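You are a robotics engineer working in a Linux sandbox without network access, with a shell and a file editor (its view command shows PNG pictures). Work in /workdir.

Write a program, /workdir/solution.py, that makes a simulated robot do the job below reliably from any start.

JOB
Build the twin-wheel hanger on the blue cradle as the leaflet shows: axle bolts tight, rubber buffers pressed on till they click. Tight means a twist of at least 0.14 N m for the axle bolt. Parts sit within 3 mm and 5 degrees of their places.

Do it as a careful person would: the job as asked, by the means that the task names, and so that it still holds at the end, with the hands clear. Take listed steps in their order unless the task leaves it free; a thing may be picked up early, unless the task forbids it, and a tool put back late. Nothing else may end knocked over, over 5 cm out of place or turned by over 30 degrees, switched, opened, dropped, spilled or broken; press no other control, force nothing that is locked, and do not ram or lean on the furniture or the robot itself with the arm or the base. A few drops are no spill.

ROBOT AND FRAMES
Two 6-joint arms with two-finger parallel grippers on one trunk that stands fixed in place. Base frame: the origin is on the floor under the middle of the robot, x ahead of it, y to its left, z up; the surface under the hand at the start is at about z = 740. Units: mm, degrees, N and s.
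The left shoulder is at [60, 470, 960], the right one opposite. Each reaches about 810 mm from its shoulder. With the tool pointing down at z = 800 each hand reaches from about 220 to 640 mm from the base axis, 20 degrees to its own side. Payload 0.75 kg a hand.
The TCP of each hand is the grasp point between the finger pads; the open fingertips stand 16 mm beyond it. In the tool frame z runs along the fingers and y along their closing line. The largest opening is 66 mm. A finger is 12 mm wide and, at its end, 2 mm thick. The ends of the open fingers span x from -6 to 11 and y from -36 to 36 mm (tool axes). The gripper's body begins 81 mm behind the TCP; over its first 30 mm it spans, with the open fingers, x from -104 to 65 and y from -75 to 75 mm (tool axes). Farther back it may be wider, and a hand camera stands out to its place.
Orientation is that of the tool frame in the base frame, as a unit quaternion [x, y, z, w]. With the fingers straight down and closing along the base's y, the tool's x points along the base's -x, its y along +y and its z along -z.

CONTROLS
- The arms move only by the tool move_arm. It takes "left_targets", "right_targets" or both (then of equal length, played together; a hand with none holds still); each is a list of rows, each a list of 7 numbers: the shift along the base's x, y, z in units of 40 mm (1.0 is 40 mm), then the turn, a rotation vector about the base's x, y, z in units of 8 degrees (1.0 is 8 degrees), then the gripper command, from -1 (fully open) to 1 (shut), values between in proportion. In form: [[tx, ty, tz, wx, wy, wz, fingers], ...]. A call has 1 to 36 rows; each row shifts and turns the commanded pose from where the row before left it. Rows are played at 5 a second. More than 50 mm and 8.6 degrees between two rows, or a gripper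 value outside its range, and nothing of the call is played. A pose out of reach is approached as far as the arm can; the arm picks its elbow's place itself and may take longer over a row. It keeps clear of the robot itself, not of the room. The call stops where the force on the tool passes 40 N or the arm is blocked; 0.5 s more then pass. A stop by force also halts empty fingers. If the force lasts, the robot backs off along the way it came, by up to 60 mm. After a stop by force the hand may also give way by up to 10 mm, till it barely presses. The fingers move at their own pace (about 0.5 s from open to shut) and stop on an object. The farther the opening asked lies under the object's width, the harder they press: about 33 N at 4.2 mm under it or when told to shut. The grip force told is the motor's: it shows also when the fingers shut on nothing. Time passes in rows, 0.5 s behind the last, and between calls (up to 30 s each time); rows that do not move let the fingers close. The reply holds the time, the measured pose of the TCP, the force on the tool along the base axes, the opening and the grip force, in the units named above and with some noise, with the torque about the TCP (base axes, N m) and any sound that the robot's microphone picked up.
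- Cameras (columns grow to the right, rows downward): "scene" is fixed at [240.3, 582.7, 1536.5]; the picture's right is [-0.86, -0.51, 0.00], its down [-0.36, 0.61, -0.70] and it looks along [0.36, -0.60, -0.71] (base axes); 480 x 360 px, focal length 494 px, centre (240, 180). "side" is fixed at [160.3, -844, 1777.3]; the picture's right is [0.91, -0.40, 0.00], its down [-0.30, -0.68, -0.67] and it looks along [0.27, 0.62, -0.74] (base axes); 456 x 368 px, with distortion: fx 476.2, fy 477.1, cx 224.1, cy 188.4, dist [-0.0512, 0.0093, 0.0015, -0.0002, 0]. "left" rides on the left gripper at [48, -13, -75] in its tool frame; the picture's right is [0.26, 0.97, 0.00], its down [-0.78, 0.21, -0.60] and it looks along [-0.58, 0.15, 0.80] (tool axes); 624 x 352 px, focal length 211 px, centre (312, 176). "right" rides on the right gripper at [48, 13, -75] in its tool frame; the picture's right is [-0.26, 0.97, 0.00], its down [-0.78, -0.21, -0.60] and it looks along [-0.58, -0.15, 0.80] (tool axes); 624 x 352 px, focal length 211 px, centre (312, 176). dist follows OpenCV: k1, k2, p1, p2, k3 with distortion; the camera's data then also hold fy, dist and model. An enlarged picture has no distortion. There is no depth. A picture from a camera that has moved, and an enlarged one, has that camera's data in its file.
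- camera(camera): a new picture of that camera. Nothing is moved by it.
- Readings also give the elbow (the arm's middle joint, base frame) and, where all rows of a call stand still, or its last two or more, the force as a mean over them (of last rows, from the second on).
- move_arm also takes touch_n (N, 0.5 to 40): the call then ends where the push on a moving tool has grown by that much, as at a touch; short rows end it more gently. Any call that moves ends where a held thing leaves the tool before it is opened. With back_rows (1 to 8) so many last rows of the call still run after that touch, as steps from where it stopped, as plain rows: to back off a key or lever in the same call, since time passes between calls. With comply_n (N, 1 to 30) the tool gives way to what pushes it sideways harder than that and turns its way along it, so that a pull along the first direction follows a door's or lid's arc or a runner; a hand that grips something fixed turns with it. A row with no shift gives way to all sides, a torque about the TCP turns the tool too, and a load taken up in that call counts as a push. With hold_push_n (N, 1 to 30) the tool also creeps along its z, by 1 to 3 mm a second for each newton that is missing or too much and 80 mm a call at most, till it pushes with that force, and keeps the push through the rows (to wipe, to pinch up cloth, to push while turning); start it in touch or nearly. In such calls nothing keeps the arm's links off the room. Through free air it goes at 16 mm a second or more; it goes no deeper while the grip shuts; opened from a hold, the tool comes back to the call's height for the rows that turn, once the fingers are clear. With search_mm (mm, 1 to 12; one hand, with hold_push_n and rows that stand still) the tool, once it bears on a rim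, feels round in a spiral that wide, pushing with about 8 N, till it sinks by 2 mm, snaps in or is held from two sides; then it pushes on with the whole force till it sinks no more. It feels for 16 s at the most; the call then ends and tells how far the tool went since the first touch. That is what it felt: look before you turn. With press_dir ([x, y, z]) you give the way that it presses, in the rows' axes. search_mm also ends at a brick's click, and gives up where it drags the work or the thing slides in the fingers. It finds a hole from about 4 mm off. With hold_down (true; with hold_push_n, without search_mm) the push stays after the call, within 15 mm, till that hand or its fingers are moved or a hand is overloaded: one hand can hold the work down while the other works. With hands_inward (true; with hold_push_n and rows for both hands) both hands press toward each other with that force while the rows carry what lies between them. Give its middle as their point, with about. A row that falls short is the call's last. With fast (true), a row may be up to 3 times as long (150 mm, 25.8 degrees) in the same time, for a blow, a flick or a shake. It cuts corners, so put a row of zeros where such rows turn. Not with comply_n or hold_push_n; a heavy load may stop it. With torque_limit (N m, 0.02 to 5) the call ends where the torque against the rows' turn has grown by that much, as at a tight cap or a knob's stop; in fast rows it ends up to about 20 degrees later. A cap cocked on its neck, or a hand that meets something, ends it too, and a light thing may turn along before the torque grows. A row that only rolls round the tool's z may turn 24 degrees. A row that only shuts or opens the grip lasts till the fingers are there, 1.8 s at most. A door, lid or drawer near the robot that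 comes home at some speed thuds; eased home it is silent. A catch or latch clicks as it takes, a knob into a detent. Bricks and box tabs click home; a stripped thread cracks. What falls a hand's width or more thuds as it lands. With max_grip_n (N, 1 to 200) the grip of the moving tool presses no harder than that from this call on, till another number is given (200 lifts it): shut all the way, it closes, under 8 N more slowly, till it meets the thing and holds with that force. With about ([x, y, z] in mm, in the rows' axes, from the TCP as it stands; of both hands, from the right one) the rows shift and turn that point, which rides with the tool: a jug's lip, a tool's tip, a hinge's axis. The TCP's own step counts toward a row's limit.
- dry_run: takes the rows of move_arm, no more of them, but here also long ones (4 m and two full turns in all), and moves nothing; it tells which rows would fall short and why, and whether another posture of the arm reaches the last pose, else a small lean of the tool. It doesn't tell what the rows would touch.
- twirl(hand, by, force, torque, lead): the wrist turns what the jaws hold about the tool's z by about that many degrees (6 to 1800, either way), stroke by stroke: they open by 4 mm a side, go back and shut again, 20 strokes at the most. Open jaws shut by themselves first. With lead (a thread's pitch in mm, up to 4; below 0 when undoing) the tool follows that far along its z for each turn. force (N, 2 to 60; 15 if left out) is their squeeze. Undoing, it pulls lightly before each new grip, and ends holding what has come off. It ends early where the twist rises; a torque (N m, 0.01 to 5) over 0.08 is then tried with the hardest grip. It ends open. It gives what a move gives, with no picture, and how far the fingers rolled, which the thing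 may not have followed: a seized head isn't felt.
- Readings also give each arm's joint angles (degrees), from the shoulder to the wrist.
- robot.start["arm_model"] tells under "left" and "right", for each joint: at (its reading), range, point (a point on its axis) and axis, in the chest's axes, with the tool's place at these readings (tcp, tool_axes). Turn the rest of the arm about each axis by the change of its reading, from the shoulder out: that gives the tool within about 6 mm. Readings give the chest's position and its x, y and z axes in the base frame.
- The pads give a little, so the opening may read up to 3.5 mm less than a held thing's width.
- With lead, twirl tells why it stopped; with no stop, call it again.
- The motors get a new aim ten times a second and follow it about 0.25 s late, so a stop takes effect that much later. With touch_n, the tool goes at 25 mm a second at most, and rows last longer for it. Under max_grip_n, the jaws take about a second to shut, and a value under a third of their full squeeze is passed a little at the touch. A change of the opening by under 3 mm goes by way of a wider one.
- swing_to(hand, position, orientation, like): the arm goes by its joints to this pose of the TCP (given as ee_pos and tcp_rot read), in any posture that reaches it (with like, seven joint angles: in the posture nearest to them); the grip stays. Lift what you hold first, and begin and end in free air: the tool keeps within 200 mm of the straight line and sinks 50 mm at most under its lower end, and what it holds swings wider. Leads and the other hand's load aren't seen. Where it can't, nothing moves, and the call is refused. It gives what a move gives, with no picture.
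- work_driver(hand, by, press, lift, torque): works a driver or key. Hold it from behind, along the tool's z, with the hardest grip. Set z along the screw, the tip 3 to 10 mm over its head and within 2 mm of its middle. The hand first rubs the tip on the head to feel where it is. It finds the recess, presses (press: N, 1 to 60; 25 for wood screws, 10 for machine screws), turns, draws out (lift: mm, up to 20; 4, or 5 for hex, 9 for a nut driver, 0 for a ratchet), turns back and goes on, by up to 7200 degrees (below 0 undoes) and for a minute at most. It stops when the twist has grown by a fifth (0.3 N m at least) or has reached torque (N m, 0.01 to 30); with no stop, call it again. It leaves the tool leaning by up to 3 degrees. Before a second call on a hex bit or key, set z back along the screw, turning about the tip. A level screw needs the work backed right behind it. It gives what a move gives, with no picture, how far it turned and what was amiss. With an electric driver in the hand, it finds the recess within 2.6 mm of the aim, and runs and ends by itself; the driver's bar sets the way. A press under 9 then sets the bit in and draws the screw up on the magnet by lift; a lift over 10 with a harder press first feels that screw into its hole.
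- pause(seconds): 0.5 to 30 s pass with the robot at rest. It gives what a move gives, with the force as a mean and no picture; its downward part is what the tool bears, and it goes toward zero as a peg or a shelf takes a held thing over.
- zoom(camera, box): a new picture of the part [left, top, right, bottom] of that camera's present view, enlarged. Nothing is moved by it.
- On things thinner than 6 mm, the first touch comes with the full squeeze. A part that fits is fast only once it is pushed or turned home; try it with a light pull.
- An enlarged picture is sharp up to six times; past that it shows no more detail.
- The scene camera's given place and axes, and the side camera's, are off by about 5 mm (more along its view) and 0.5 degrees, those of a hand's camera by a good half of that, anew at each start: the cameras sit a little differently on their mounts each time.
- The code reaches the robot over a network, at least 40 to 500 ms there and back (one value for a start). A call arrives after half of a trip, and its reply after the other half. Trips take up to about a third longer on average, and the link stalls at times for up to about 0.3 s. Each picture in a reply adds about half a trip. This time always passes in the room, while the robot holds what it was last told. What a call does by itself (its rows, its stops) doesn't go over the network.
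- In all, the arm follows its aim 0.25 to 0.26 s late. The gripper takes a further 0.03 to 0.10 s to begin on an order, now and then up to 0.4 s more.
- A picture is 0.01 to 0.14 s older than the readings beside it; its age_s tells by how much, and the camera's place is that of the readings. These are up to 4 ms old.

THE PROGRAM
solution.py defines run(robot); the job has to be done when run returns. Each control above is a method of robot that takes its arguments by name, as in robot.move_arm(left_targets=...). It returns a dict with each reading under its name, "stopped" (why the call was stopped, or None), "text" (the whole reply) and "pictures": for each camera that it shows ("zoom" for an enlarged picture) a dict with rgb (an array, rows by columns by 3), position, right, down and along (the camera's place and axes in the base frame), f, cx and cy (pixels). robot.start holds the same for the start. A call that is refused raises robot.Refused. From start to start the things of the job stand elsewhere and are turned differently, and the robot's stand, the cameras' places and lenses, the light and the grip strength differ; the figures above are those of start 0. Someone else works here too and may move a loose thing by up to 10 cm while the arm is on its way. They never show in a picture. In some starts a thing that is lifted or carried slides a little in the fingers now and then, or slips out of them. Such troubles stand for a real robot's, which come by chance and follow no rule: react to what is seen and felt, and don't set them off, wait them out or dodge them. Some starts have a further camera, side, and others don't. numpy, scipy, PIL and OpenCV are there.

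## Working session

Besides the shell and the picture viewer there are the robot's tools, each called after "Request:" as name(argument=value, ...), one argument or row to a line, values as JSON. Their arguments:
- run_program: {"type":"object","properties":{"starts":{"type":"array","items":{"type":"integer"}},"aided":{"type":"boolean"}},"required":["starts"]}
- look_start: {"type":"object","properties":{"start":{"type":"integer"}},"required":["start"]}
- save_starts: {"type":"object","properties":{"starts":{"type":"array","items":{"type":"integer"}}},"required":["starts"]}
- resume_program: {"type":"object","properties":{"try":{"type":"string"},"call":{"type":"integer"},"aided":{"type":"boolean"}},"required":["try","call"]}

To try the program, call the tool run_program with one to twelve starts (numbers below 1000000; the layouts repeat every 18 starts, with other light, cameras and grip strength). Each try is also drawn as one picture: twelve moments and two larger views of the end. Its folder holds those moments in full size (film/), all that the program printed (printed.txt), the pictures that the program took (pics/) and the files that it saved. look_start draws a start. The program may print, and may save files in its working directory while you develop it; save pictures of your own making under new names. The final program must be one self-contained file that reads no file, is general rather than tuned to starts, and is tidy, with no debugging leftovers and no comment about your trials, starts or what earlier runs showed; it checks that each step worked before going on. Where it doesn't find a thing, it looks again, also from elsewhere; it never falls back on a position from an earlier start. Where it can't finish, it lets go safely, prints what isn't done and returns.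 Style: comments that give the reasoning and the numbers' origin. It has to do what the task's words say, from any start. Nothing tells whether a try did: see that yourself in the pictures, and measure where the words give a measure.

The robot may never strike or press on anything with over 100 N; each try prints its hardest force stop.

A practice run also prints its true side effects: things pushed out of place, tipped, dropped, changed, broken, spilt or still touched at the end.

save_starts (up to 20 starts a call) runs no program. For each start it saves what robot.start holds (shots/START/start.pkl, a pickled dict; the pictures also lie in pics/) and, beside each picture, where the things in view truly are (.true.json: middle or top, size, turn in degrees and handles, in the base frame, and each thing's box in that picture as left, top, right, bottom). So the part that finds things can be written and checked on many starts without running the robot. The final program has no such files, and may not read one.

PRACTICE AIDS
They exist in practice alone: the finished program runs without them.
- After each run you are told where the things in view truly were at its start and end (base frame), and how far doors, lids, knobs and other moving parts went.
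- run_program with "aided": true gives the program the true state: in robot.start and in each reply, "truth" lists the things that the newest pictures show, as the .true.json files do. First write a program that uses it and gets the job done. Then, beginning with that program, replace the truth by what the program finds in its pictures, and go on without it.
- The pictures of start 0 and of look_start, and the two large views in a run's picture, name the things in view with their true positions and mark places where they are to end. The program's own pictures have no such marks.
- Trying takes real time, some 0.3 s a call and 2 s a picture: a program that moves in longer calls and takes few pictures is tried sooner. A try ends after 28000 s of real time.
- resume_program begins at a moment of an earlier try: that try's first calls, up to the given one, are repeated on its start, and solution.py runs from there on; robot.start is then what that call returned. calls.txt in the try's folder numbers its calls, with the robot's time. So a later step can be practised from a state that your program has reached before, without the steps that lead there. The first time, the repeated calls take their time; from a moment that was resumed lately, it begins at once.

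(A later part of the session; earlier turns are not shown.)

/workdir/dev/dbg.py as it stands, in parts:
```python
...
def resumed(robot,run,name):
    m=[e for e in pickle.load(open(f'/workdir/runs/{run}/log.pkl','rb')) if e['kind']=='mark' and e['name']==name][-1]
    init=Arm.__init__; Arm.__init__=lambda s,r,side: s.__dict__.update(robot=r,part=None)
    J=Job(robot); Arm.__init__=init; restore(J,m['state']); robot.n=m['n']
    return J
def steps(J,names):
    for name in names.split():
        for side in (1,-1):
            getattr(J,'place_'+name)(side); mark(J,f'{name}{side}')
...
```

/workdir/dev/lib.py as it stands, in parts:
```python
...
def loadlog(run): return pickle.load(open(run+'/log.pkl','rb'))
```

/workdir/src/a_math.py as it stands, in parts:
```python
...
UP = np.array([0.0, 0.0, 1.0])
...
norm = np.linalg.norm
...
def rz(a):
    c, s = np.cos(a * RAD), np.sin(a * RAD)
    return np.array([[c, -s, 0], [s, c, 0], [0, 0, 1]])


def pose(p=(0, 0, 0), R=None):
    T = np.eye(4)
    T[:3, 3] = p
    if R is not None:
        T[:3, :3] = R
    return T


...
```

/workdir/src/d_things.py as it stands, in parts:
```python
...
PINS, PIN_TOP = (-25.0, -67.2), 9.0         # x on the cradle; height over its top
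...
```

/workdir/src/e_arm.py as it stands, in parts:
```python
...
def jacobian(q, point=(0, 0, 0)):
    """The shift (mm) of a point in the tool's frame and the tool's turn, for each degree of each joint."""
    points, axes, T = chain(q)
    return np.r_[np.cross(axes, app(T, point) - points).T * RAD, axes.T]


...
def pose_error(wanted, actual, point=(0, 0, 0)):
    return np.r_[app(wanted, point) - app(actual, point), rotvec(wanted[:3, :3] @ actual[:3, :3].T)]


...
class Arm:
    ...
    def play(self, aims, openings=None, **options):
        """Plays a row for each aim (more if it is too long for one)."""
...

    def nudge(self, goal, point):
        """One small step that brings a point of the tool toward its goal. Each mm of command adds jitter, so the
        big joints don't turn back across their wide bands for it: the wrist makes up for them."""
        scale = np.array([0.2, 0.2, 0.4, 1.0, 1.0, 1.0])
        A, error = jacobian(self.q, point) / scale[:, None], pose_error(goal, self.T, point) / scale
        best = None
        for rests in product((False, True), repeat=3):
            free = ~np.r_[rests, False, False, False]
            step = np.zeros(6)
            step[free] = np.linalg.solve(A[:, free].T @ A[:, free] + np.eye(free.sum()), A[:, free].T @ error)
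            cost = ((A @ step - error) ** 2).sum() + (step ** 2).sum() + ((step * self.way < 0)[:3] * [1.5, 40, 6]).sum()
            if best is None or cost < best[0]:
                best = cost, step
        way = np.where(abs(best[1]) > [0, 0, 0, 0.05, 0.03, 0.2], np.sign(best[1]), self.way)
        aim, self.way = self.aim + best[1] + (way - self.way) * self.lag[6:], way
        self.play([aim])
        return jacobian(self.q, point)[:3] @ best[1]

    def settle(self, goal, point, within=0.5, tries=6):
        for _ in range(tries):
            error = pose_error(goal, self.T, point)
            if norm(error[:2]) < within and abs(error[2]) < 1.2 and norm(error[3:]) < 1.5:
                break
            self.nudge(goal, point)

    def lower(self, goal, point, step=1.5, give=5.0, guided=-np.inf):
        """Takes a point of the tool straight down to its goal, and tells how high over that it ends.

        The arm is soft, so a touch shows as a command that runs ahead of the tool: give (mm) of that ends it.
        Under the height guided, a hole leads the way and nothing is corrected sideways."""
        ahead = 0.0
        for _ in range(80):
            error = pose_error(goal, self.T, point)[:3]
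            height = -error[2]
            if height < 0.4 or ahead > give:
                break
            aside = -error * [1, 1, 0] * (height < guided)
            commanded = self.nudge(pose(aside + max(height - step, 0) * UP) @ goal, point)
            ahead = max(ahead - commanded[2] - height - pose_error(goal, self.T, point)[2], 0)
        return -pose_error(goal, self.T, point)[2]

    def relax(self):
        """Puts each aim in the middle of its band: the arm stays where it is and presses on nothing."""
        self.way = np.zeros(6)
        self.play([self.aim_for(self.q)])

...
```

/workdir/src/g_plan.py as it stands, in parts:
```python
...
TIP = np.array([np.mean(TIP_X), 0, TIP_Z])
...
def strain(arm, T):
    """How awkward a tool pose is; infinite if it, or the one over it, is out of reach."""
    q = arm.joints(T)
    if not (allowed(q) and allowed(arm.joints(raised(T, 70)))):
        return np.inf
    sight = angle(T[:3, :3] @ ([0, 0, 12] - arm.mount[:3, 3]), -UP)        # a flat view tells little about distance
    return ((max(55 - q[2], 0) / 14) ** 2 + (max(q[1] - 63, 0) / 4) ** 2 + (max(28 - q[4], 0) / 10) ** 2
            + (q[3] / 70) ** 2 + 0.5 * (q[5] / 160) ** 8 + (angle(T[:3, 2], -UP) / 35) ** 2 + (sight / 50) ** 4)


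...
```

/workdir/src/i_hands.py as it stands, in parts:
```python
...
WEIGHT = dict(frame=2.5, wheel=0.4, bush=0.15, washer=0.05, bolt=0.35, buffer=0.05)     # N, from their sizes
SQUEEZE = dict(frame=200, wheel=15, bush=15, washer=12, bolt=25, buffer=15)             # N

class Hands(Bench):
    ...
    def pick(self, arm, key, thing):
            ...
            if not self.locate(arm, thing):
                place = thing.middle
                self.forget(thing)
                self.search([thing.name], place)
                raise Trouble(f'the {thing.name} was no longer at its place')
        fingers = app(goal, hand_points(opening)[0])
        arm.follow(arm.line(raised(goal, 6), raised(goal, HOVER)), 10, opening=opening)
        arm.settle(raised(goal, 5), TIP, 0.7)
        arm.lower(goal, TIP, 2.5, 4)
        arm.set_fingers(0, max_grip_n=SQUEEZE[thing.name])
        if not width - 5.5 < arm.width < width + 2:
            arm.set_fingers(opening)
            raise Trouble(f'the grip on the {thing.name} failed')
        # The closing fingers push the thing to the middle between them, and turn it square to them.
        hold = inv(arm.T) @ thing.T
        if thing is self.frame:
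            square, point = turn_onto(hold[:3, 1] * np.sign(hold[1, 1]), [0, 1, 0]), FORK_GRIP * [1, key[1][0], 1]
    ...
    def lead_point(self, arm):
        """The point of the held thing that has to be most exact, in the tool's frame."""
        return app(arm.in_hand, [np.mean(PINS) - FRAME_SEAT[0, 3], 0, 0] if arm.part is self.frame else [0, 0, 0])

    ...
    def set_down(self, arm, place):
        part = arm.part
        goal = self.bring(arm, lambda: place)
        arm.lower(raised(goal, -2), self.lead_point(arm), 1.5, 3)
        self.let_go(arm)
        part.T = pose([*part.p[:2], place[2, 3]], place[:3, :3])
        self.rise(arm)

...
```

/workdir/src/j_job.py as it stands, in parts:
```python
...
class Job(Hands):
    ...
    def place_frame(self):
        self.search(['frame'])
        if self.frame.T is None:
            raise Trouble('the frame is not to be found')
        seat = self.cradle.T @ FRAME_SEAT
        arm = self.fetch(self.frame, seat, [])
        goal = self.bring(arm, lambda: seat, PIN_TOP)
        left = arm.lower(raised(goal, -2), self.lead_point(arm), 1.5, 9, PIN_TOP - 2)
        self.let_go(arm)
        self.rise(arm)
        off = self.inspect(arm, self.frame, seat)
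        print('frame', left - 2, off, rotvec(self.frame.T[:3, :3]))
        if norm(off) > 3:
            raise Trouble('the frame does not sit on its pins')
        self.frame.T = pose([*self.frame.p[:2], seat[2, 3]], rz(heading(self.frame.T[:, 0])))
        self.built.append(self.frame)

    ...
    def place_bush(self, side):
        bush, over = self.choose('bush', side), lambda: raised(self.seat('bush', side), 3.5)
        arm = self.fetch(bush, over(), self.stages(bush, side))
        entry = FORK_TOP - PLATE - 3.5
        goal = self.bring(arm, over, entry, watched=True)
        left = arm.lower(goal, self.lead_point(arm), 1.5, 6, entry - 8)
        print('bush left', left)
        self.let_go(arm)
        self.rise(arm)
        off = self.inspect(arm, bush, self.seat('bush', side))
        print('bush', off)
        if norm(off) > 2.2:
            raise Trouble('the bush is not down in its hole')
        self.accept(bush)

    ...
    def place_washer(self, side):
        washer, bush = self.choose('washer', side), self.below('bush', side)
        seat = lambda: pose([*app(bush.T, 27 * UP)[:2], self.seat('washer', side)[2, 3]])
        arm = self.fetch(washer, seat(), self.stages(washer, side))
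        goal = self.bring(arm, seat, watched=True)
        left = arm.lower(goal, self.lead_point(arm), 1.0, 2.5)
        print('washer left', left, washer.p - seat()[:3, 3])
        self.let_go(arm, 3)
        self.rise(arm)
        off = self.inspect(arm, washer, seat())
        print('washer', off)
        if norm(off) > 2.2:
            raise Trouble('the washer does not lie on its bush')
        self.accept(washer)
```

View /workdir/start0/pics/000_scene.png

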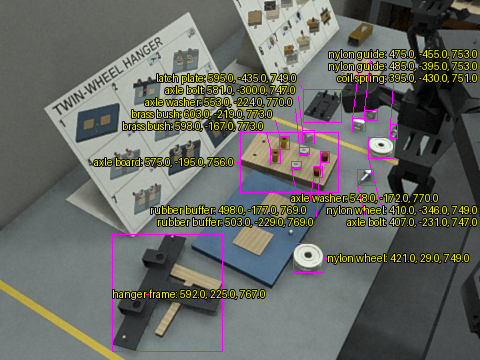

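```bash
cd /workdir; python3 - <<'EOF'
import re
s=open('src/e_arm.py').read()
a=s.index('    def nudge(self, goal, point):'); b=s.index('    def relax(self):')
new='''    def nudge(self, goal, point):
        """One small step that brings a point of the tool toward its goal; gives the shift that was commanded.

        Each mm of command adds jitter, so steps are kept short, and a joint doesn't turn back across its
        band for a small gain: the others make up for it, at the price of a degree or so of the tool's tilt."""
        scale = np.array([0.2, 0.2, 0.4, 1.5, 1.5, 1.5])
        moving, turning_back = np.array([100, 30, 30, 60, 80, 5]), np.array([60, 150, 100, 0, 0, 8])
        A, error = jacobian(self.q, point) / scale[:, None], pose_error(goal, self.T, point) / scale
        options = []
        for free in product((True, False), repeat=4):
            B = A * np.r_[free[:3], True, True, free[3]]
            step = np.linalg.solve(B.T @ B + np.diag(moving), B.T @ error)
            options.append((((B @ step - error) ** 2 + moving * step ** 2 + turning_back * (step * self.way < 0)).sum(), step))
        step = min(options, key=lambda option: option[0])[1]
        way = np.where(abs(step) > [0, 0, 0, 0.05, 0.03, 0], np.sign(step), self.way)
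        aim, self.way = self.aim + step + (way - self.way) * self.lag[6:], way
        self.play([aim])
        return jacobian(self.q, point)[:3] @ step

    def settle(self, goal, point, within=0.5, tries=4):
        for _ in range(tries):
            error = pose_error(goal, self.T, point)
            if norm(error[:2]) < within and abs(error[2]) < 1.2 and norm(error[3:]) < 2:
                break
            self.nudge(goal, point)

    def lower(self, goal, point, step=1.5, give=8.0, guided=-np.inf, patience=0):
        """Takes a point of the tool straight down to its goal, and tells how high over that it ends.

        The arm is soft, so a touch shows as a command that runs ahead of the tool: give (mm) of that, 2 to 3 N,
        ends it. With patience it first feels round for a hole in so many steps of a spiral. Under the height
        guided, the hole leads the way and nothing is corrected sideways."""
        ahead, felt = 0.0, 0
        for _ in range(80 + patience):
            error = pose_error(goal, self.T, point)[:3]
            height, touching = -error[2], ahead > give
            if height < 0.4 or (touching and (felt >= patience or height < guided)):
                break
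            felt += touching
            aside = -error * [1, 1, 0] if height < guided else 0.06 * felt * rz(35 * felt)[:, 0]
            down = 0 if touching else min(step, max(height / 2, 0.6))
            commanded = self.nudge(pose(aside + (height - down) * UP) @ goal, point)
            ahead = max(ahead - commanded[2] - height - pose_error(goal, self.T, point)[2], 0)
        return -pose_error(goal, self.T, point)[2]

'''
open('src/e_arm.py','w').write(s[:a]+new+s[b:])
s=open('src/g_plan.py').read()
s=s.replace("(max(55 - q[2], 0) / 14) ** 2","(max(66 - q[2], 0) / 13) ** 2")
open('src/g_plan.py','w').write(s)
s=open('src/i_hands.py').read()
s=s.replace("arm.lower(goal, TIP, 2.5, 4)","arm.lower(goal, TIP, 2.0, 10)").replace("self.lead_point(arm), 1.5, 3)","self.lead_point(arm), 1.5, 7)").replace("washer=12","washer=6")
open('src/i_hands.py','w').write(s)
s=open('src/j_job.py').read()
s=s.replace("self.lead_point(arm), 1.5, 3)","self.lead_point(arm), 1.5, 7)").replace("1.5, 9, PIN_TOP - 2)","1.5, 9, PIN_TOP - 2, 25)").replace("1.5, 6, entry - 8)","1.2, 8, entry - 9, 30)").replace("self.lead_point(arm), 1.0, 2.5)","self.lead_point(arm), 0.8, 6)")
open('src/j_job.py','w').write(s)
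EOF
cat > dev/x.py <<'EOF'
def dev(robot):
    J=resumed(robot,'014_start0','wheel-1')
    steps(J,'bush washer')
EOF
python3 dev/build.py dbg.py x.py; cat dev/moves.py dev/fits.py dev/show.py
```

```text
exec(open('/workdir/dev/lib.py').read())
run=glob.glob(f'/workdir/runs/{sys.argv[1]}')[0]; a=int(sys.argv[2]); b=int(sys.argv[3]); f=lambda v,k=1:' '.join(f'{x:.{k}f}' for x in v)
for e in loadlog(run):
    if not a<=e['n']<=b: continue
    if e['kind']=='move': m=e
    if e['kind']=='play':
        snd=[l for l in m['text'].split('\n') if 'sound' in l or 'heard' in l]
        print(e['n'],e['side'][0],e['by'][:16],'tip',f(app(e['T'],TIP)),'part',f(e['part'][:3,3]) if e['part'] is not None else '-','lag',f((e['aim']-e['q'])[[0,1,2,3,4,5]],2) if e['aim'] is not None else None,'F',f(m['F'],0),'Mz',m['M'][2],'w',e['w'],m['stopped'] or '',*snd)
exec(open('/workdir/dev/lib.py').read())
run=glob.glob(f'/workdir/runs/{sys.argv[1]}')[0]; a=int(sys.argv[2]) if len(sys.argv)>2 else 0; b=int(sys.argv[3]) if len(sys.argv)>3 else 1e9
np.set_printoptions(precision=1)
f=lambda v:' '.join(f'{x:.1f}' for x in v)
for e in loadlog(run):
    if e['kind']=='fit' and a<=e['n']<=b and not e['by'].startswith(('identify','find_m')):
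        print(e['calls'],e['by'][:7],' '.join(f"{d['name']} {r[0]:.2f}/{r[1]}" for d,r in zip(e['bodies'],e['res'])),'|',' | '.join(f(m) for m in e['moved']))
    if e['kind']=='mark' and a<=e['n']<=b: print('MARK',e['name'],e['n'])
exec(open('/workdir/dev/lib.py').read())
# usage: show.py run:call[:w] ...   overlay of the last fit that used this picture call
ims=[]; cols=2; scale=1
for a in sys.argv[1:]:
    if a.startswith('c='): cols=int(a[2:]); continue
    if a.startswith('s='): scale=float(a[2:]); continue
    run,c,*o=a.split(':'); run=glob.glob(f'/workdir/runs/{run}')[0]; c=int(c); L=loadlog(run)
    es=[e for e in L if e['kind']=='fit' and c in e['calls']]
    if not es or 'raw' in o: ims.append(label(picof(run,c).rgb,c)); continue
    e=es[-1]; v=viewof(run,e); p=v.pictures[e['calls'].index(c)]
    B=[mkbody(d) for d in e['bodies']+e['scene']]
    ims.append(label(overlay(v,p,B),c))
sheet(ims,cols,scale=scale)
```

Request:
resume_program(
  try="014_start0",
  call=149,
)

```text
start 0: the program ran to its end; ended at 532 s after 217 calls; force stops 0; side effects: none; picture: runs/017_start0/film.png
truly, at the start (base frame, mm): hanger frame middle [592.0, 225.0, 767.0], turned -76.0 degrees; nylon wheel middle [421.0, 29.0, 749.0], turned 155.0 degrees; brass bush middle [598.0, -167.0, 773.0], turned -84.0 degrees; axle washer middle [548.0, -172.0, 770.0], turned -84.0 degrees; nylon wheel middle [410.0, -346.0, 749.0], turned 171.0 degrees; brass bush middle [603.0, -219.0, 773.0], turned -84.0 degrees; axle washer middle [553.0, -224.0, 770.0], turned -84.0 degrees; axle bolt middle [581.0, -300.0, 747.0], turned -135.0 degrees; rubber buffer middle [498.0, -177.0, 769.0], turned -84.0 degrees; axle bolt middle [407.0, -231.0, 747.0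], turned -14.0 degrees; rubber buffer middle [503.0, -229.0, 769.0], turned -84.0 degrees; coil spring middle [395.0, -430.0, 751.0], turned -95.0 degrees; nylon guide middle [485.0, -395.0, 753.0], turned -84.0 degrees; nylon guide middle [475.0, -455.0, 753.0], turned -98.0 degrees; axle board middle [575.0, -195.0, 756.0], turned -84.0 degrees; latch plate middle [595.0, -435.0, 749.0], turned -87.0 degrees
truly, at the end (base frame, mm): hanger frame middle [537.0, -1.0, 770.0], turned -90.0 degrees; nylon wheel middle [586.0, 49.0, 769.0], turned 105.0 degrees; brass bush middle [586.0, 49.0, 773.0], turned -2.0 degrees; axle washer middle [585.0, 52.0, 788.0], turned -134.0 degrees; nylon wheel middle [585.0, -51.0, 769.0], turned 15.0 degrees; brass bush middle [585.0, -51.0, 773.0], turned -134.0 degrees; axle washer middle [561.0, -184.0, 761.0], turned 103.0 degrees; axle bolt middle [581.0, -300.0, 747.0], turned -135.0 degrees; rubber buffer middle [498.0, -177.0, 769.0], turned -85.0 degrees; axle bolt middle [407.0, -231.0, 747.0], turned -14.0 degrees; rubber buffer middle [503.0, -228.0, 769.0], turned -85.0 degrees; axle board middle [575.0, -196.0, 756.0], turned -85.0 degrees; nylon guide middle [485.0, -395.0, 753.0], turned -84.0 degrees; latch plate middle [595.0, -435.0, 749.0], turned -87.0 degrees; nylon guide middle [475.0, -455.0, 753.0], turned -98.0 degrees; coil spring middle [395.0, -430.0, 751.0], turned -95.0 degrees
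plan bush right (-35, 'top') 10.4 True
plan bush left (-35, 'top') 3.1 False
bush left 0.11817325983111004
bush [-0.4  0.4  1.2]
plan bush right (-35, 'top') 3.1 False
bush left -1.1091258422176224
bush [-0.3 -0.4  1. ]
plan washer right (-50, 'top') 10.9 False
washer left 3.4805362378906466 [-0.3  1.   3.5]
washer [-0.2  1.8  0.6]
plan washer right (-35, 'top') 3.0 False
^^^^^^^^^^^^^^^^^^^^^^^^^^^^^^^^^^^^^^^^^^^^^^^^^^^
  File "solution.py", line 1177, in travel
    arm.follow(np.clip([*arm.line(up), *across, *arm.line(goal, over)], LOWEST - 3, HIGHEST + 1), 30 if arm.part else 45, opening=opening)
    ~~~~~~~~~~^^^^^^^^^^^^^^^^^^^^^^^^^^^^^^^^^^^^^^^^^^^^^^^^^^^^^^^^^^^^^^^^^^^^^^^^^^^^^^^^^^^^^^^^^^^^^^^^^^^^^^^^^^^^^^^^^^^^^^^^^^^^
  File "solution.py", line 759, in follow
    self.play(aims + aims[-1:] * int(length[-1] > 40))
    ~~~~~~~~~^^^^^^^^^^^^^^^^^^^^^^^^^^^^^^^^^^^^^^^^^
  File "solution.py", line 1628, in _pl
    try: return _play(self,*a,**k)
                ~~~~~^^^^^^^^^^^^^
  File "solution.py", line 736, in play
    raise Trouble(f"the {self.side} arm was stopped: {reply['stopped']}")
<run_path>.Trouble: the right arm was stopped: stopped in row 4 (right hand): the held thing left the tool; the commanded pose is now the measured one

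calls 366 sim 532 real 474
```

```bash
cd /workdir; python3 dev/fits.py 017_start0 150; python3 dev/moves.py 017_start0 300 366 | cut -c1-170
```

```text
[153, 154] sight cradle 1.00/173 frame 0.77/163 | -0.7 -0.4 -1.7 0.1 0.1 -0.1 | 0.2 -0.0 -0.0 0.0 0.0 0.1
[153, 154] locate bush 0.78/154 | 0.9 -0.2 0.4 -0.0 0.0 0.0 | 0.0 -0.1 -0.5 0.1 0.0 0.0
[170, 171] sight cradle 0.99/166 frame 0.89/83 | 0.4 2.1 0.0 0.1 -0.3 0.0 | 0.1 0.5 -0.0 0.0 0.0 -0.2
[170, 171] measure bush 0.72/138 | -0.8 0.1 0.7 -0.6 0.4 -0.4
[173, 174] sight cradle 0.99/171 frame 0.80/15 | 0.5 1.5 -0.2 0.2 -0.2 0.1 | -0.0 0.1 -0.0 -0.0 0.0 0.3
[173, 174] measure bush 0.75/151 | -0.1 0.1 0.2 -0.5 0.8 -0.4
[191, 192] sight cradle 1.00/202 frame 0.86/92 | -0.8 -0.7 -0.0 -0.2 0.0 0.1 | -0.0 0.2 -0.0 -0.0 0.0 -0.1
[191, 192] locate bush 0.98/154 | -0.8 0.2 0.5 0.0 -0.1 0.0 | -0.2 0.2 -0.4 -0.1 -0.1 0.0
[206, 207] sight cradle 0.96/216 frame 0.75/289 | 0.2 0.0 0.0 -0.1 0.1 -0.1 | -0.4 -0.0 -0.0 0.0 0.0 -0.3
[206, 207] measure bush 0.92/133 | 0.5 -0.1 0.4 -0.2 1.4 -0.1
[210, 211] sight cradle 0.98/256 frame 0.72/562 | -2.2 -1.3 0.6 -0.4 0.0 0.2 | 0.3 0.3 0.0 0.0 0.0 0.1
[212, 213] sight cradle 0.97/148 frame 0.87/272 | -0.1 -1.3 -0.2 0.0 0.0 0.1 | -0.2 -0.1 -0.0 -0.0 0.0 0.0
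[210, 211] measure bush 0.84/236 | -0.3 0.1 0.7 1.1 -2.3 0.7
[212, 213] measure bush 0.84/236 | -0.3 0.1 0.7 1.1 -2.3 0.7
[247, 248] sight cradle 0.87/167 frame 0.92/292 | -0.2 -0.2 0.2 -0.1 -0.1 -0.1 | -0.1 0.0 -0.0 -0.0 0.0 -0.1
[247, 248] locate bush 0.97/151 | -0.4 0.4 1.2 -0.1 -0.0 -0.0 | 0.0 0.1 -0.6 -0.0 0.0 0.0
MARK bush1 248
[252, 253] sight cradle 1.00/75 frame 0.86/37 | -0.7 -0.3 -0.2 -0.0 0.3 0.3 | 0.1 -0.1 -0.0 0.0 0.0 0.1
[252, 253] locate bush 0.87/155 | 0.0 -0.3 0.5 0.0 -0.0 -0.0 | 0.2 0.2 -1.5 0.1 0.2 0.1
[268, 269] sight cradle 0.97/222 frame 0.81/279 | 0.1 -0.4 0.1 0.3 -0.1 0.1 | -0.3 -0.0 -0.0 -0.0 0.0 0.1
[268, 269] measure bush 0.85/132 | -0.6 -0.1 1.7 -0.6 -0.4 -0.5
[272, 273] sight cradle 0.96/239 frame 0.71/552 | -2.3 0.5 -0.5 0.3 -0.3 0.0 | 0.6 -0.5 0.0 -0.0 -0.0 -0.1
[274, 275] sight cradle 0.91/162 frame 0.81/252 | -0.0 -0.4 -1.5 0.0 -0.0 0.0 | -0.3 -0.0 0.0 0.0 -0.0 -0.0
[272, 273] measure bush 0.73/234 | -0.2 0.1 0.0 -1.7 -0.9 -1.3
[274, 275] measure bush 0.73/234 | -0.2 0.1 0.0 -1.7 -0.9 -1.3
[306, 307] sight cradle 0.95/152 frame 0.84/295 | -0.3 -0.6 -0.1 0.2 -0.3 -0.1 | 0.1 -0.4 -0.0 0.0 0.0 -0.1
[306, 307] locate bush 0.86/161 | -0.3 -0.4 1.0 0.1 -0.1 0.0 | 0.0 -0.1 -0.5 0.0 0.0 -0.0
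MARK bush-1 307
[311, 312] sight cradle 0.99/118 frame 0.67/55 | -0.5 1.1 -0.0 -0.1 0.4 0.1 | -0.0 0.2 0.0 -0.0 -0.0 0.1
[311, 312] locate washer 0.92/160 | -0.1 -0.3 0.0 -0.0 0.0 -0.0 | 0.0 -0.0 -0.1 0.0 -0.0 0.0
[327, 328] sight cradle 0.97/97 frame 0.84/153 | 0.5 0.6 0.7 -0.0 -0.1 0.2 | 0.1 0.2 0.0 0.0 -0.0 0.1
[327, 328] measure washer 0.94/154 | 0.4 0.0 -0.1 0.0 0.4 0.0
[331, 332] sight cradle 0.99/206 frame 0.67/419 | -0.5 0.3 -0.4 0.1 -0.3 -0.0 | 0.1 0.1 0.0 0.0 0.0 -0.0
[333, 334] sight cradle 0.95/99 frame 0.81/314 | 0.1 0.5 1.1 -0.1 -0.0 0.3 | -0.3 0.2 -0.0 0.0 0.0 -0.0
[331, 332] measure washer 0.84/180 | -0.2 -0.1 -0.1 0.1 0.6 0.2
[333, 334] measure washer 0.84/180 | -0.2 -0.1 -0.1 0.1 0.6 0.2
[348, 349] sight cradle 0.82/49 frame 0.80/226 | 0.3 -0.0 1.3 -0.1 -0.1 0.2 | -0.1 0.3 -0.0 -0.0 0.0 -0.2
[348, 349] locate washer 0.96/161 | -0.2 1.8 0.6 0.0 -0.1 0.0 | -0.0 -0.2 -0.4 0.0 -0.0 0.0
MARK washer1 349
[353, 354] sight cradle 1.00/25 frame 0.00/0 | -0.7 -0.2 0.3 0.0 0.2 0.2 | 0.0 0.0 0.0 0.0 0.0 0.0
[353, 354] locate washer 1.00/143 | 1.7 -0.5 0.2 -0.0 -0.0 -0.0 | -0.3 0.1 -0.9 -0.0 0.1 0.0
300 r nudge<lower tip 577.0 -53.9 789.5 part 574.7 -54.7 765.5 lag 0.26 -0.56 -0.85 -0.17 0.24 0.06 F -2 -2 0 Mz -0.02 w 19.7 
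301 r nudge<lower tip 577.1 -53.6 788.7 part 574.8 -54.4 764.7 lag 0.25 -0.62 -0.73 -0.16 0.19 0.02 F -2 -2 1 Mz -0.02 w 19.7 
302 r nudge<lower tip 577.1 -53.6 788.4 part 574.8 -54.4 764.4 lag 0.25 -0.60 -0.73 -0.16 0.18 -0.00 F -1 -0 2 Mz 0.03 w 19.7 
303 r nudge<lower tip 576.4 -54.3 786.4 part 574.1 -55.2 762.4 lag 0.30 -0.64 -0.84 -0.48 0.16 0.60 F -3 -3 2 Mz 0.01 w 19.7 
304 r set_fingers<let_ tip 576.8 -53.4 786.7 part 574.5 -54.2 762.8 lag 0.28 -0.65 -0.90 -0.43 0.56 0.52 F 1 1 -0 Mz 0.01 w 31.7 
305 r follow<rise tip 575.7 -53.3 820.0 part - lag -0.13 -2.28 -1.07 -0.36 -0.26 0.41 F 0 1 -1 Mz 0.0 w 31.7 
308 l follow<travel tip 318.3 469.6 985.4 part - lag 0.11 -0.81 -0.17 0.14 0.09 -0.36 F 2 0 0 Mz -0.01 w 65.7 
310 r follow<travel tip 539.3 -171.4 806.3 part - lag -0.03 -0.94 -0.27 0.74 -0.32 -0.37 F -3 -1 2 Mz -0.04 w 65.7 
313 r follow<pick tip 538.4 -170.8 778.5 part - lag -0.04 -0.88 -0.29 0.66 -0.15 -0.22 F -3 -1 1 Mz 0.0 w 38.0 
314 r nudge<settle tip 538.4 -171.2 778.2 part - lag -0.01 -0.77 -0.22 0.77 0.08 -0.36 F -1 0 1 Mz 0.03 w 35.7 
315 r nudge<settle tip 536.1 -171.2 776.9 part - lag 0.04 -0.86 -0.18 0.88 -0.31 -0.36 F -3 -1 1 Mz -0.02 w 35.7 
316 r nudge<settle tip 536.8 -170.8 777.5 part - lag 0.05 -0.78 -0.41 0.59 -0.21 -0.22 F -1 -0 1 Mz 0.02 w 35.7 
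317 r nudge<lower tip 536.1 -170.9 775.4 part - lag 0.04 -0.77 -0.51 0.64 -0.44 -0.36 F -2 -1 1 Mz -0.01 w 35.7 
318 r nudge<lower tip 536.8 -170.7 772.8 part - lag 0.02 -0.94 -0.46 0.60 -0.43 -0.30 F -2 -1 1 Mz -0.03 w 35.7 
319 r nudge<lower tip 537.0 -170.8 772.9 part - lag 0.02 -0.87 -0.47 0.64 -0.50 -0.36 F -3 -1 1 Mz -0.02 w 35.7 
320 r nudge<lower tip 537.1 -170.8 772.9 part - lag 0.03 -0.88 -0.28 0.89 -0.70 -0.52 F -3 -0 1 Mz 0.04 w 35.7 
321 r nudge<lower tip 537.4 -170.9 773.1 part - lag 0.03 -0.73 -0.43 0.80 -0.56 -0.39 F -2 -1 1 Mz 0.02 w 35.7 
322 r nudge<lower tip 537.3 -171.0 771.9 part - lag 0.03 -0.76 -0.51 0.70 -0.39 -0.35 F -2 -2 2 Mz 0.02 w 35.7 
323 r set_fingers<pick tip 539.5 -171.1 772.1 part - lag 0.06 -0.83 -0.36 0.47 -0.07 0.12 F -0 0 0 Mz -0.01 w 21.4 
324 r follow<rise tip 538.8 -171.5 796.6 part 538.8 -176.7 794.8 lag 0.02 -2.41 0.20 0.27 -0.15 0.24 F 3 -0 -1 Mz 0.04 w 21.4 
326 r follow<travel tip 577.9 49.5 826.2 part 573.9 46.2 824.4 lag 0.32 -0.48 -1.59 0.25 0.02 0.04 F -2 -4 2 Mz 0.03 w 21.4 
329 r follow<bring tip 578.3 49.5 802.1 part 574.4 46.4 800.7 lag 0.34 -0.05 -2.00 0.21 0.39 -0.09 F -2 -3 0 Mz -0.02 w 21.4 
330 l follow<travel tip 393.5 196.1 844.8 part - lag -0.22 -0.00 -1.44 0.01 -0.12 0.05 F -2 2 1 Mz -0.02 w 65.7 
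335 r nudge<bring tip 576.9 49.4 794.2 part 572.9 46.2 792.7 lag 0.29 -0.03 -2.37 0.36 0.56 -0.42 F -3 -4 0 Mz 0.03 w 21.4 
336 r nudge<bring tip 578.0 50.6 793.0 part 574.0 47.4 791.5 lag 0.29 -0.20 -1.93 -0.31 0.18 -0.03 F -4 -4 1 Mz -0.02 w 21.4 
337 r nudge<settle tip 578.6 50.5 792.3 part 574.6 47.3 790.9 lag 0.28 -0.25 -1.67 -0.34 0.08 0.13 F -3 -4 2 Mz 0.01 w 21.4 
338 r nudge<settle tip 579.1 50.0 792.1 part 575.2 46.8 790.7 lag 0.29 -0.33 -1.37 -0.19 -0.19 -0.04 F -2 -3 1 Mz 0.04 w 21.4 
339 r nudge<lower tip 579.2 50.0 792.0 part 575.2 46.8 790.6 lag 0.31 -0.29 -1.36 -0.17 -0.14 -0.03 F -3 -3 2 Mz -0.01 w 21.4 
340 r nudge<lower tip 579.4 50.3 792.0 part 575.5 47.2 790.5 lag 0.35 -0.24 -1.51 -0.01 0.34 -0.04 F -3 -4 3 Mz -0.01 w 21.4 
341 r nudge<lower tip 579.7 50.4 792.1 part 575.7 47.2 790.6 lag 0.36 -0.22 -1.50 0.40 0.57 -0.47 F -0 -2 2 Mz 0.03 w 21.4 
342 r nudge<lower tip 578.8 50.8 792.0 part 574.9 47.6 790.6 lag 0.34 -0.24 -1.20 -0.03 0.25 0.31 F -1 -3 2 Mz 0.04 w 21.4 
343 r nudge<lower tip 578.8 50.9 792.0 part 574.9 47.7 790.6 lag 0.36 -0.17 -1.26 -0.24 0.53 0.60 F -1 -1 3 Mz 0.0 w 21.4 
344 r nudge<lower tip 578.6 51.0 792.0 part 574.7 47.8 790.6 lag 0.36 -0.13 -1.20 -0.66 0.60 0.77 F -2 -2 3 Mz -0.02 w 21.4 
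345 r nudge<lower tip 578.4 50.9 791.9 part 574.4 47.7 790.5 lag 0.24 -0.23 -0.76 -0.35 0.08 0.54 F -2 -3 4 Mz 0.0 w 21.4 
346 r set_fingers<let_ tip 578.4 51.3 792.2 part 574.4 48.1 790.8 lag 0.22 -0.23 -0.79 -0.17 0.23 0.23 F 2 2 0 Mz 0.01 w 29.4 
347 r follow<rise tip 577.7 52.3 823.7 part - lag 0.32 -2.57 -0.07 -0.42 0.08 0.25 F 4 4 -1 Mz -0.01 w 29.4 
350 l follow<travel tip 317.4 472.1 987.3 part - lag -0.04 -0.66 -0.18 -0.04 -0.13 -0.63 F 3 -1 1 Mz -0.04 w 65.7 
352 r follow<travel tip 539.9 -226.1 804.6 part - lag 0.08 -0.36 -0.69 0.12 0.09 0.02 F 0 0 1 Mz 0.02 w 65.9 
355 r follow<pick tip 545.3 -224.5 778.1 part - lag 0.03 -0.57 -0.89 0.27 0.09 0.14 F -0 -1 1 Mz 0.0 w 43.0 
356 r nudge<settle tip 543.6 -225.2 776.7 part - lag 0.18 -0.66 -0.72 0.19 -0.19 0.35 F -2 -1 1 Mz -0.05 w 37.2 
357 r nudge<settle tip 545.1 -224.4 776.8 part - lag 0.18 -0.69 -0.62 0.11 0.09 0.32 F 0 0 1 Mz -0.01 w 36.8 
358 r nudge<settle tip 544.7 -224.5 776.7 part - lag 0.16 -0.59 -0.65 0.20 0.35 0.19 F -1 -0 0 Mz -0.02 w 36.8 
359 r nudge<settle tip 542.7 -225.2 776.0 part - lag 0.20 -0.59 -0.69 0.38 0.11 -0.00 F -3 -0 1 Mz -0.01 w 36.8 
360 r nudge<lower tip 542.1 -225.2 774.5 part - lag 0.19 -0.42 -0.95 0.53 -0.12 0.06 F -3 -0 1 Mz 0.0 w 36.8 
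361 r nudge<lower tip 543.8 -224.6 772.5 part - lag 0.22 -0.54 -0.95 0.39 0.03 0.10 F -2 -1 1 Mz 0.02 w 36.8 
362 r nudge<lower tip 544.2 -224.4 772.5 part - lag 0.19 -0.45 -0.98 0.40 0.22 0.13 F -1 -1 1 Mz 0.03 w 36.8 
363 r nudge<lower tip 544.1 -224.4 771.9 part - lag 0.16 -0.43 -0.92 0.52 0.44 -0.09 F -1 -1 0 Mz -0.03 w 36.8 
364 r set_fingers<pick tip 543.4 -223.8 771.6 part - lag 0.19 -0.56 -0.88 0.21 0.21 0.06 F -1 -0 1 Mz 0.01 w 21.2 
365 r follow<rise tip 543.9 -223.5 797.6 part 544.3 -228.1 796.4 lag 0.01 -2.07 -0.99 0.01 0.20 0.30 F 1 0 -2 Mz -0.02 w 21.2 
366 r follow<travel tip 537.8 -223.2 819.7 part 538.8 -227.7 818.7 lag None F -2 -1 1 Mz 0.05 w 10.5 stopped in row 4 (right hand): the held thing left the tool; the comm
```

```bash
cd /workdir; python3 dev/show.py 017_start0:332 017_start0:334 017_start0:349 017_start0:354 c=2; python3 - <<'EOF'
exec(open('/workdir/dev/lib.py').read())
L=loadlog('/workdir/runs/017_start0')
print([e['text'] for e in L if e['kind']=='move' and e['n']==366][0])
EOF
```

```text
time: 532.2
left_ee_pos: [330.4, 475.4, 1005.2]
left_tcp_rot: [0.013, 1.0, 0.003, 0.007]
left_wrist_force: [0.0, 0.2, 0.3]
left_moment: [0.02, 0.02, -0.01]
left_gripper_width: 65.7
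left_finger_force: 0.1
left_joint angles: [-0.9, -16.1, 0.0, 117.6, -0.3, 77.8, -2.5]
left_elbow: [34.2, 470.0, 1265.0]
right_ee_pos: [546.0, -230.0, 827.2]
right_tcp_rot: [0.61, 0.742, 0.191, -0.202]
right_wrist_force: [-1.7, -1.0, 1.1]
right_moment: [0.0, 0.0, 0.05]
right_gripper_width: 10.5
right_finger_force: 0.0
right_joint angles: [15.0, 43.9, 0.0, 73.6, 36.5, 62.9, 76.6]
right_elbow: [301.9, -405.1, 1135.0]
right joints allow a turn about the tool's z of: [90.0, -250.0]
chest position: [-0.1, -0.3, 960.0]
chest axes: [[1.0, 0.0, 0.0], [0.0, 1.0, 0.0], [0.0, 0.0, 1.0]]
stopped in row 4 (right hand): the held thing left the tool; the commanded pose is now the measured one
```

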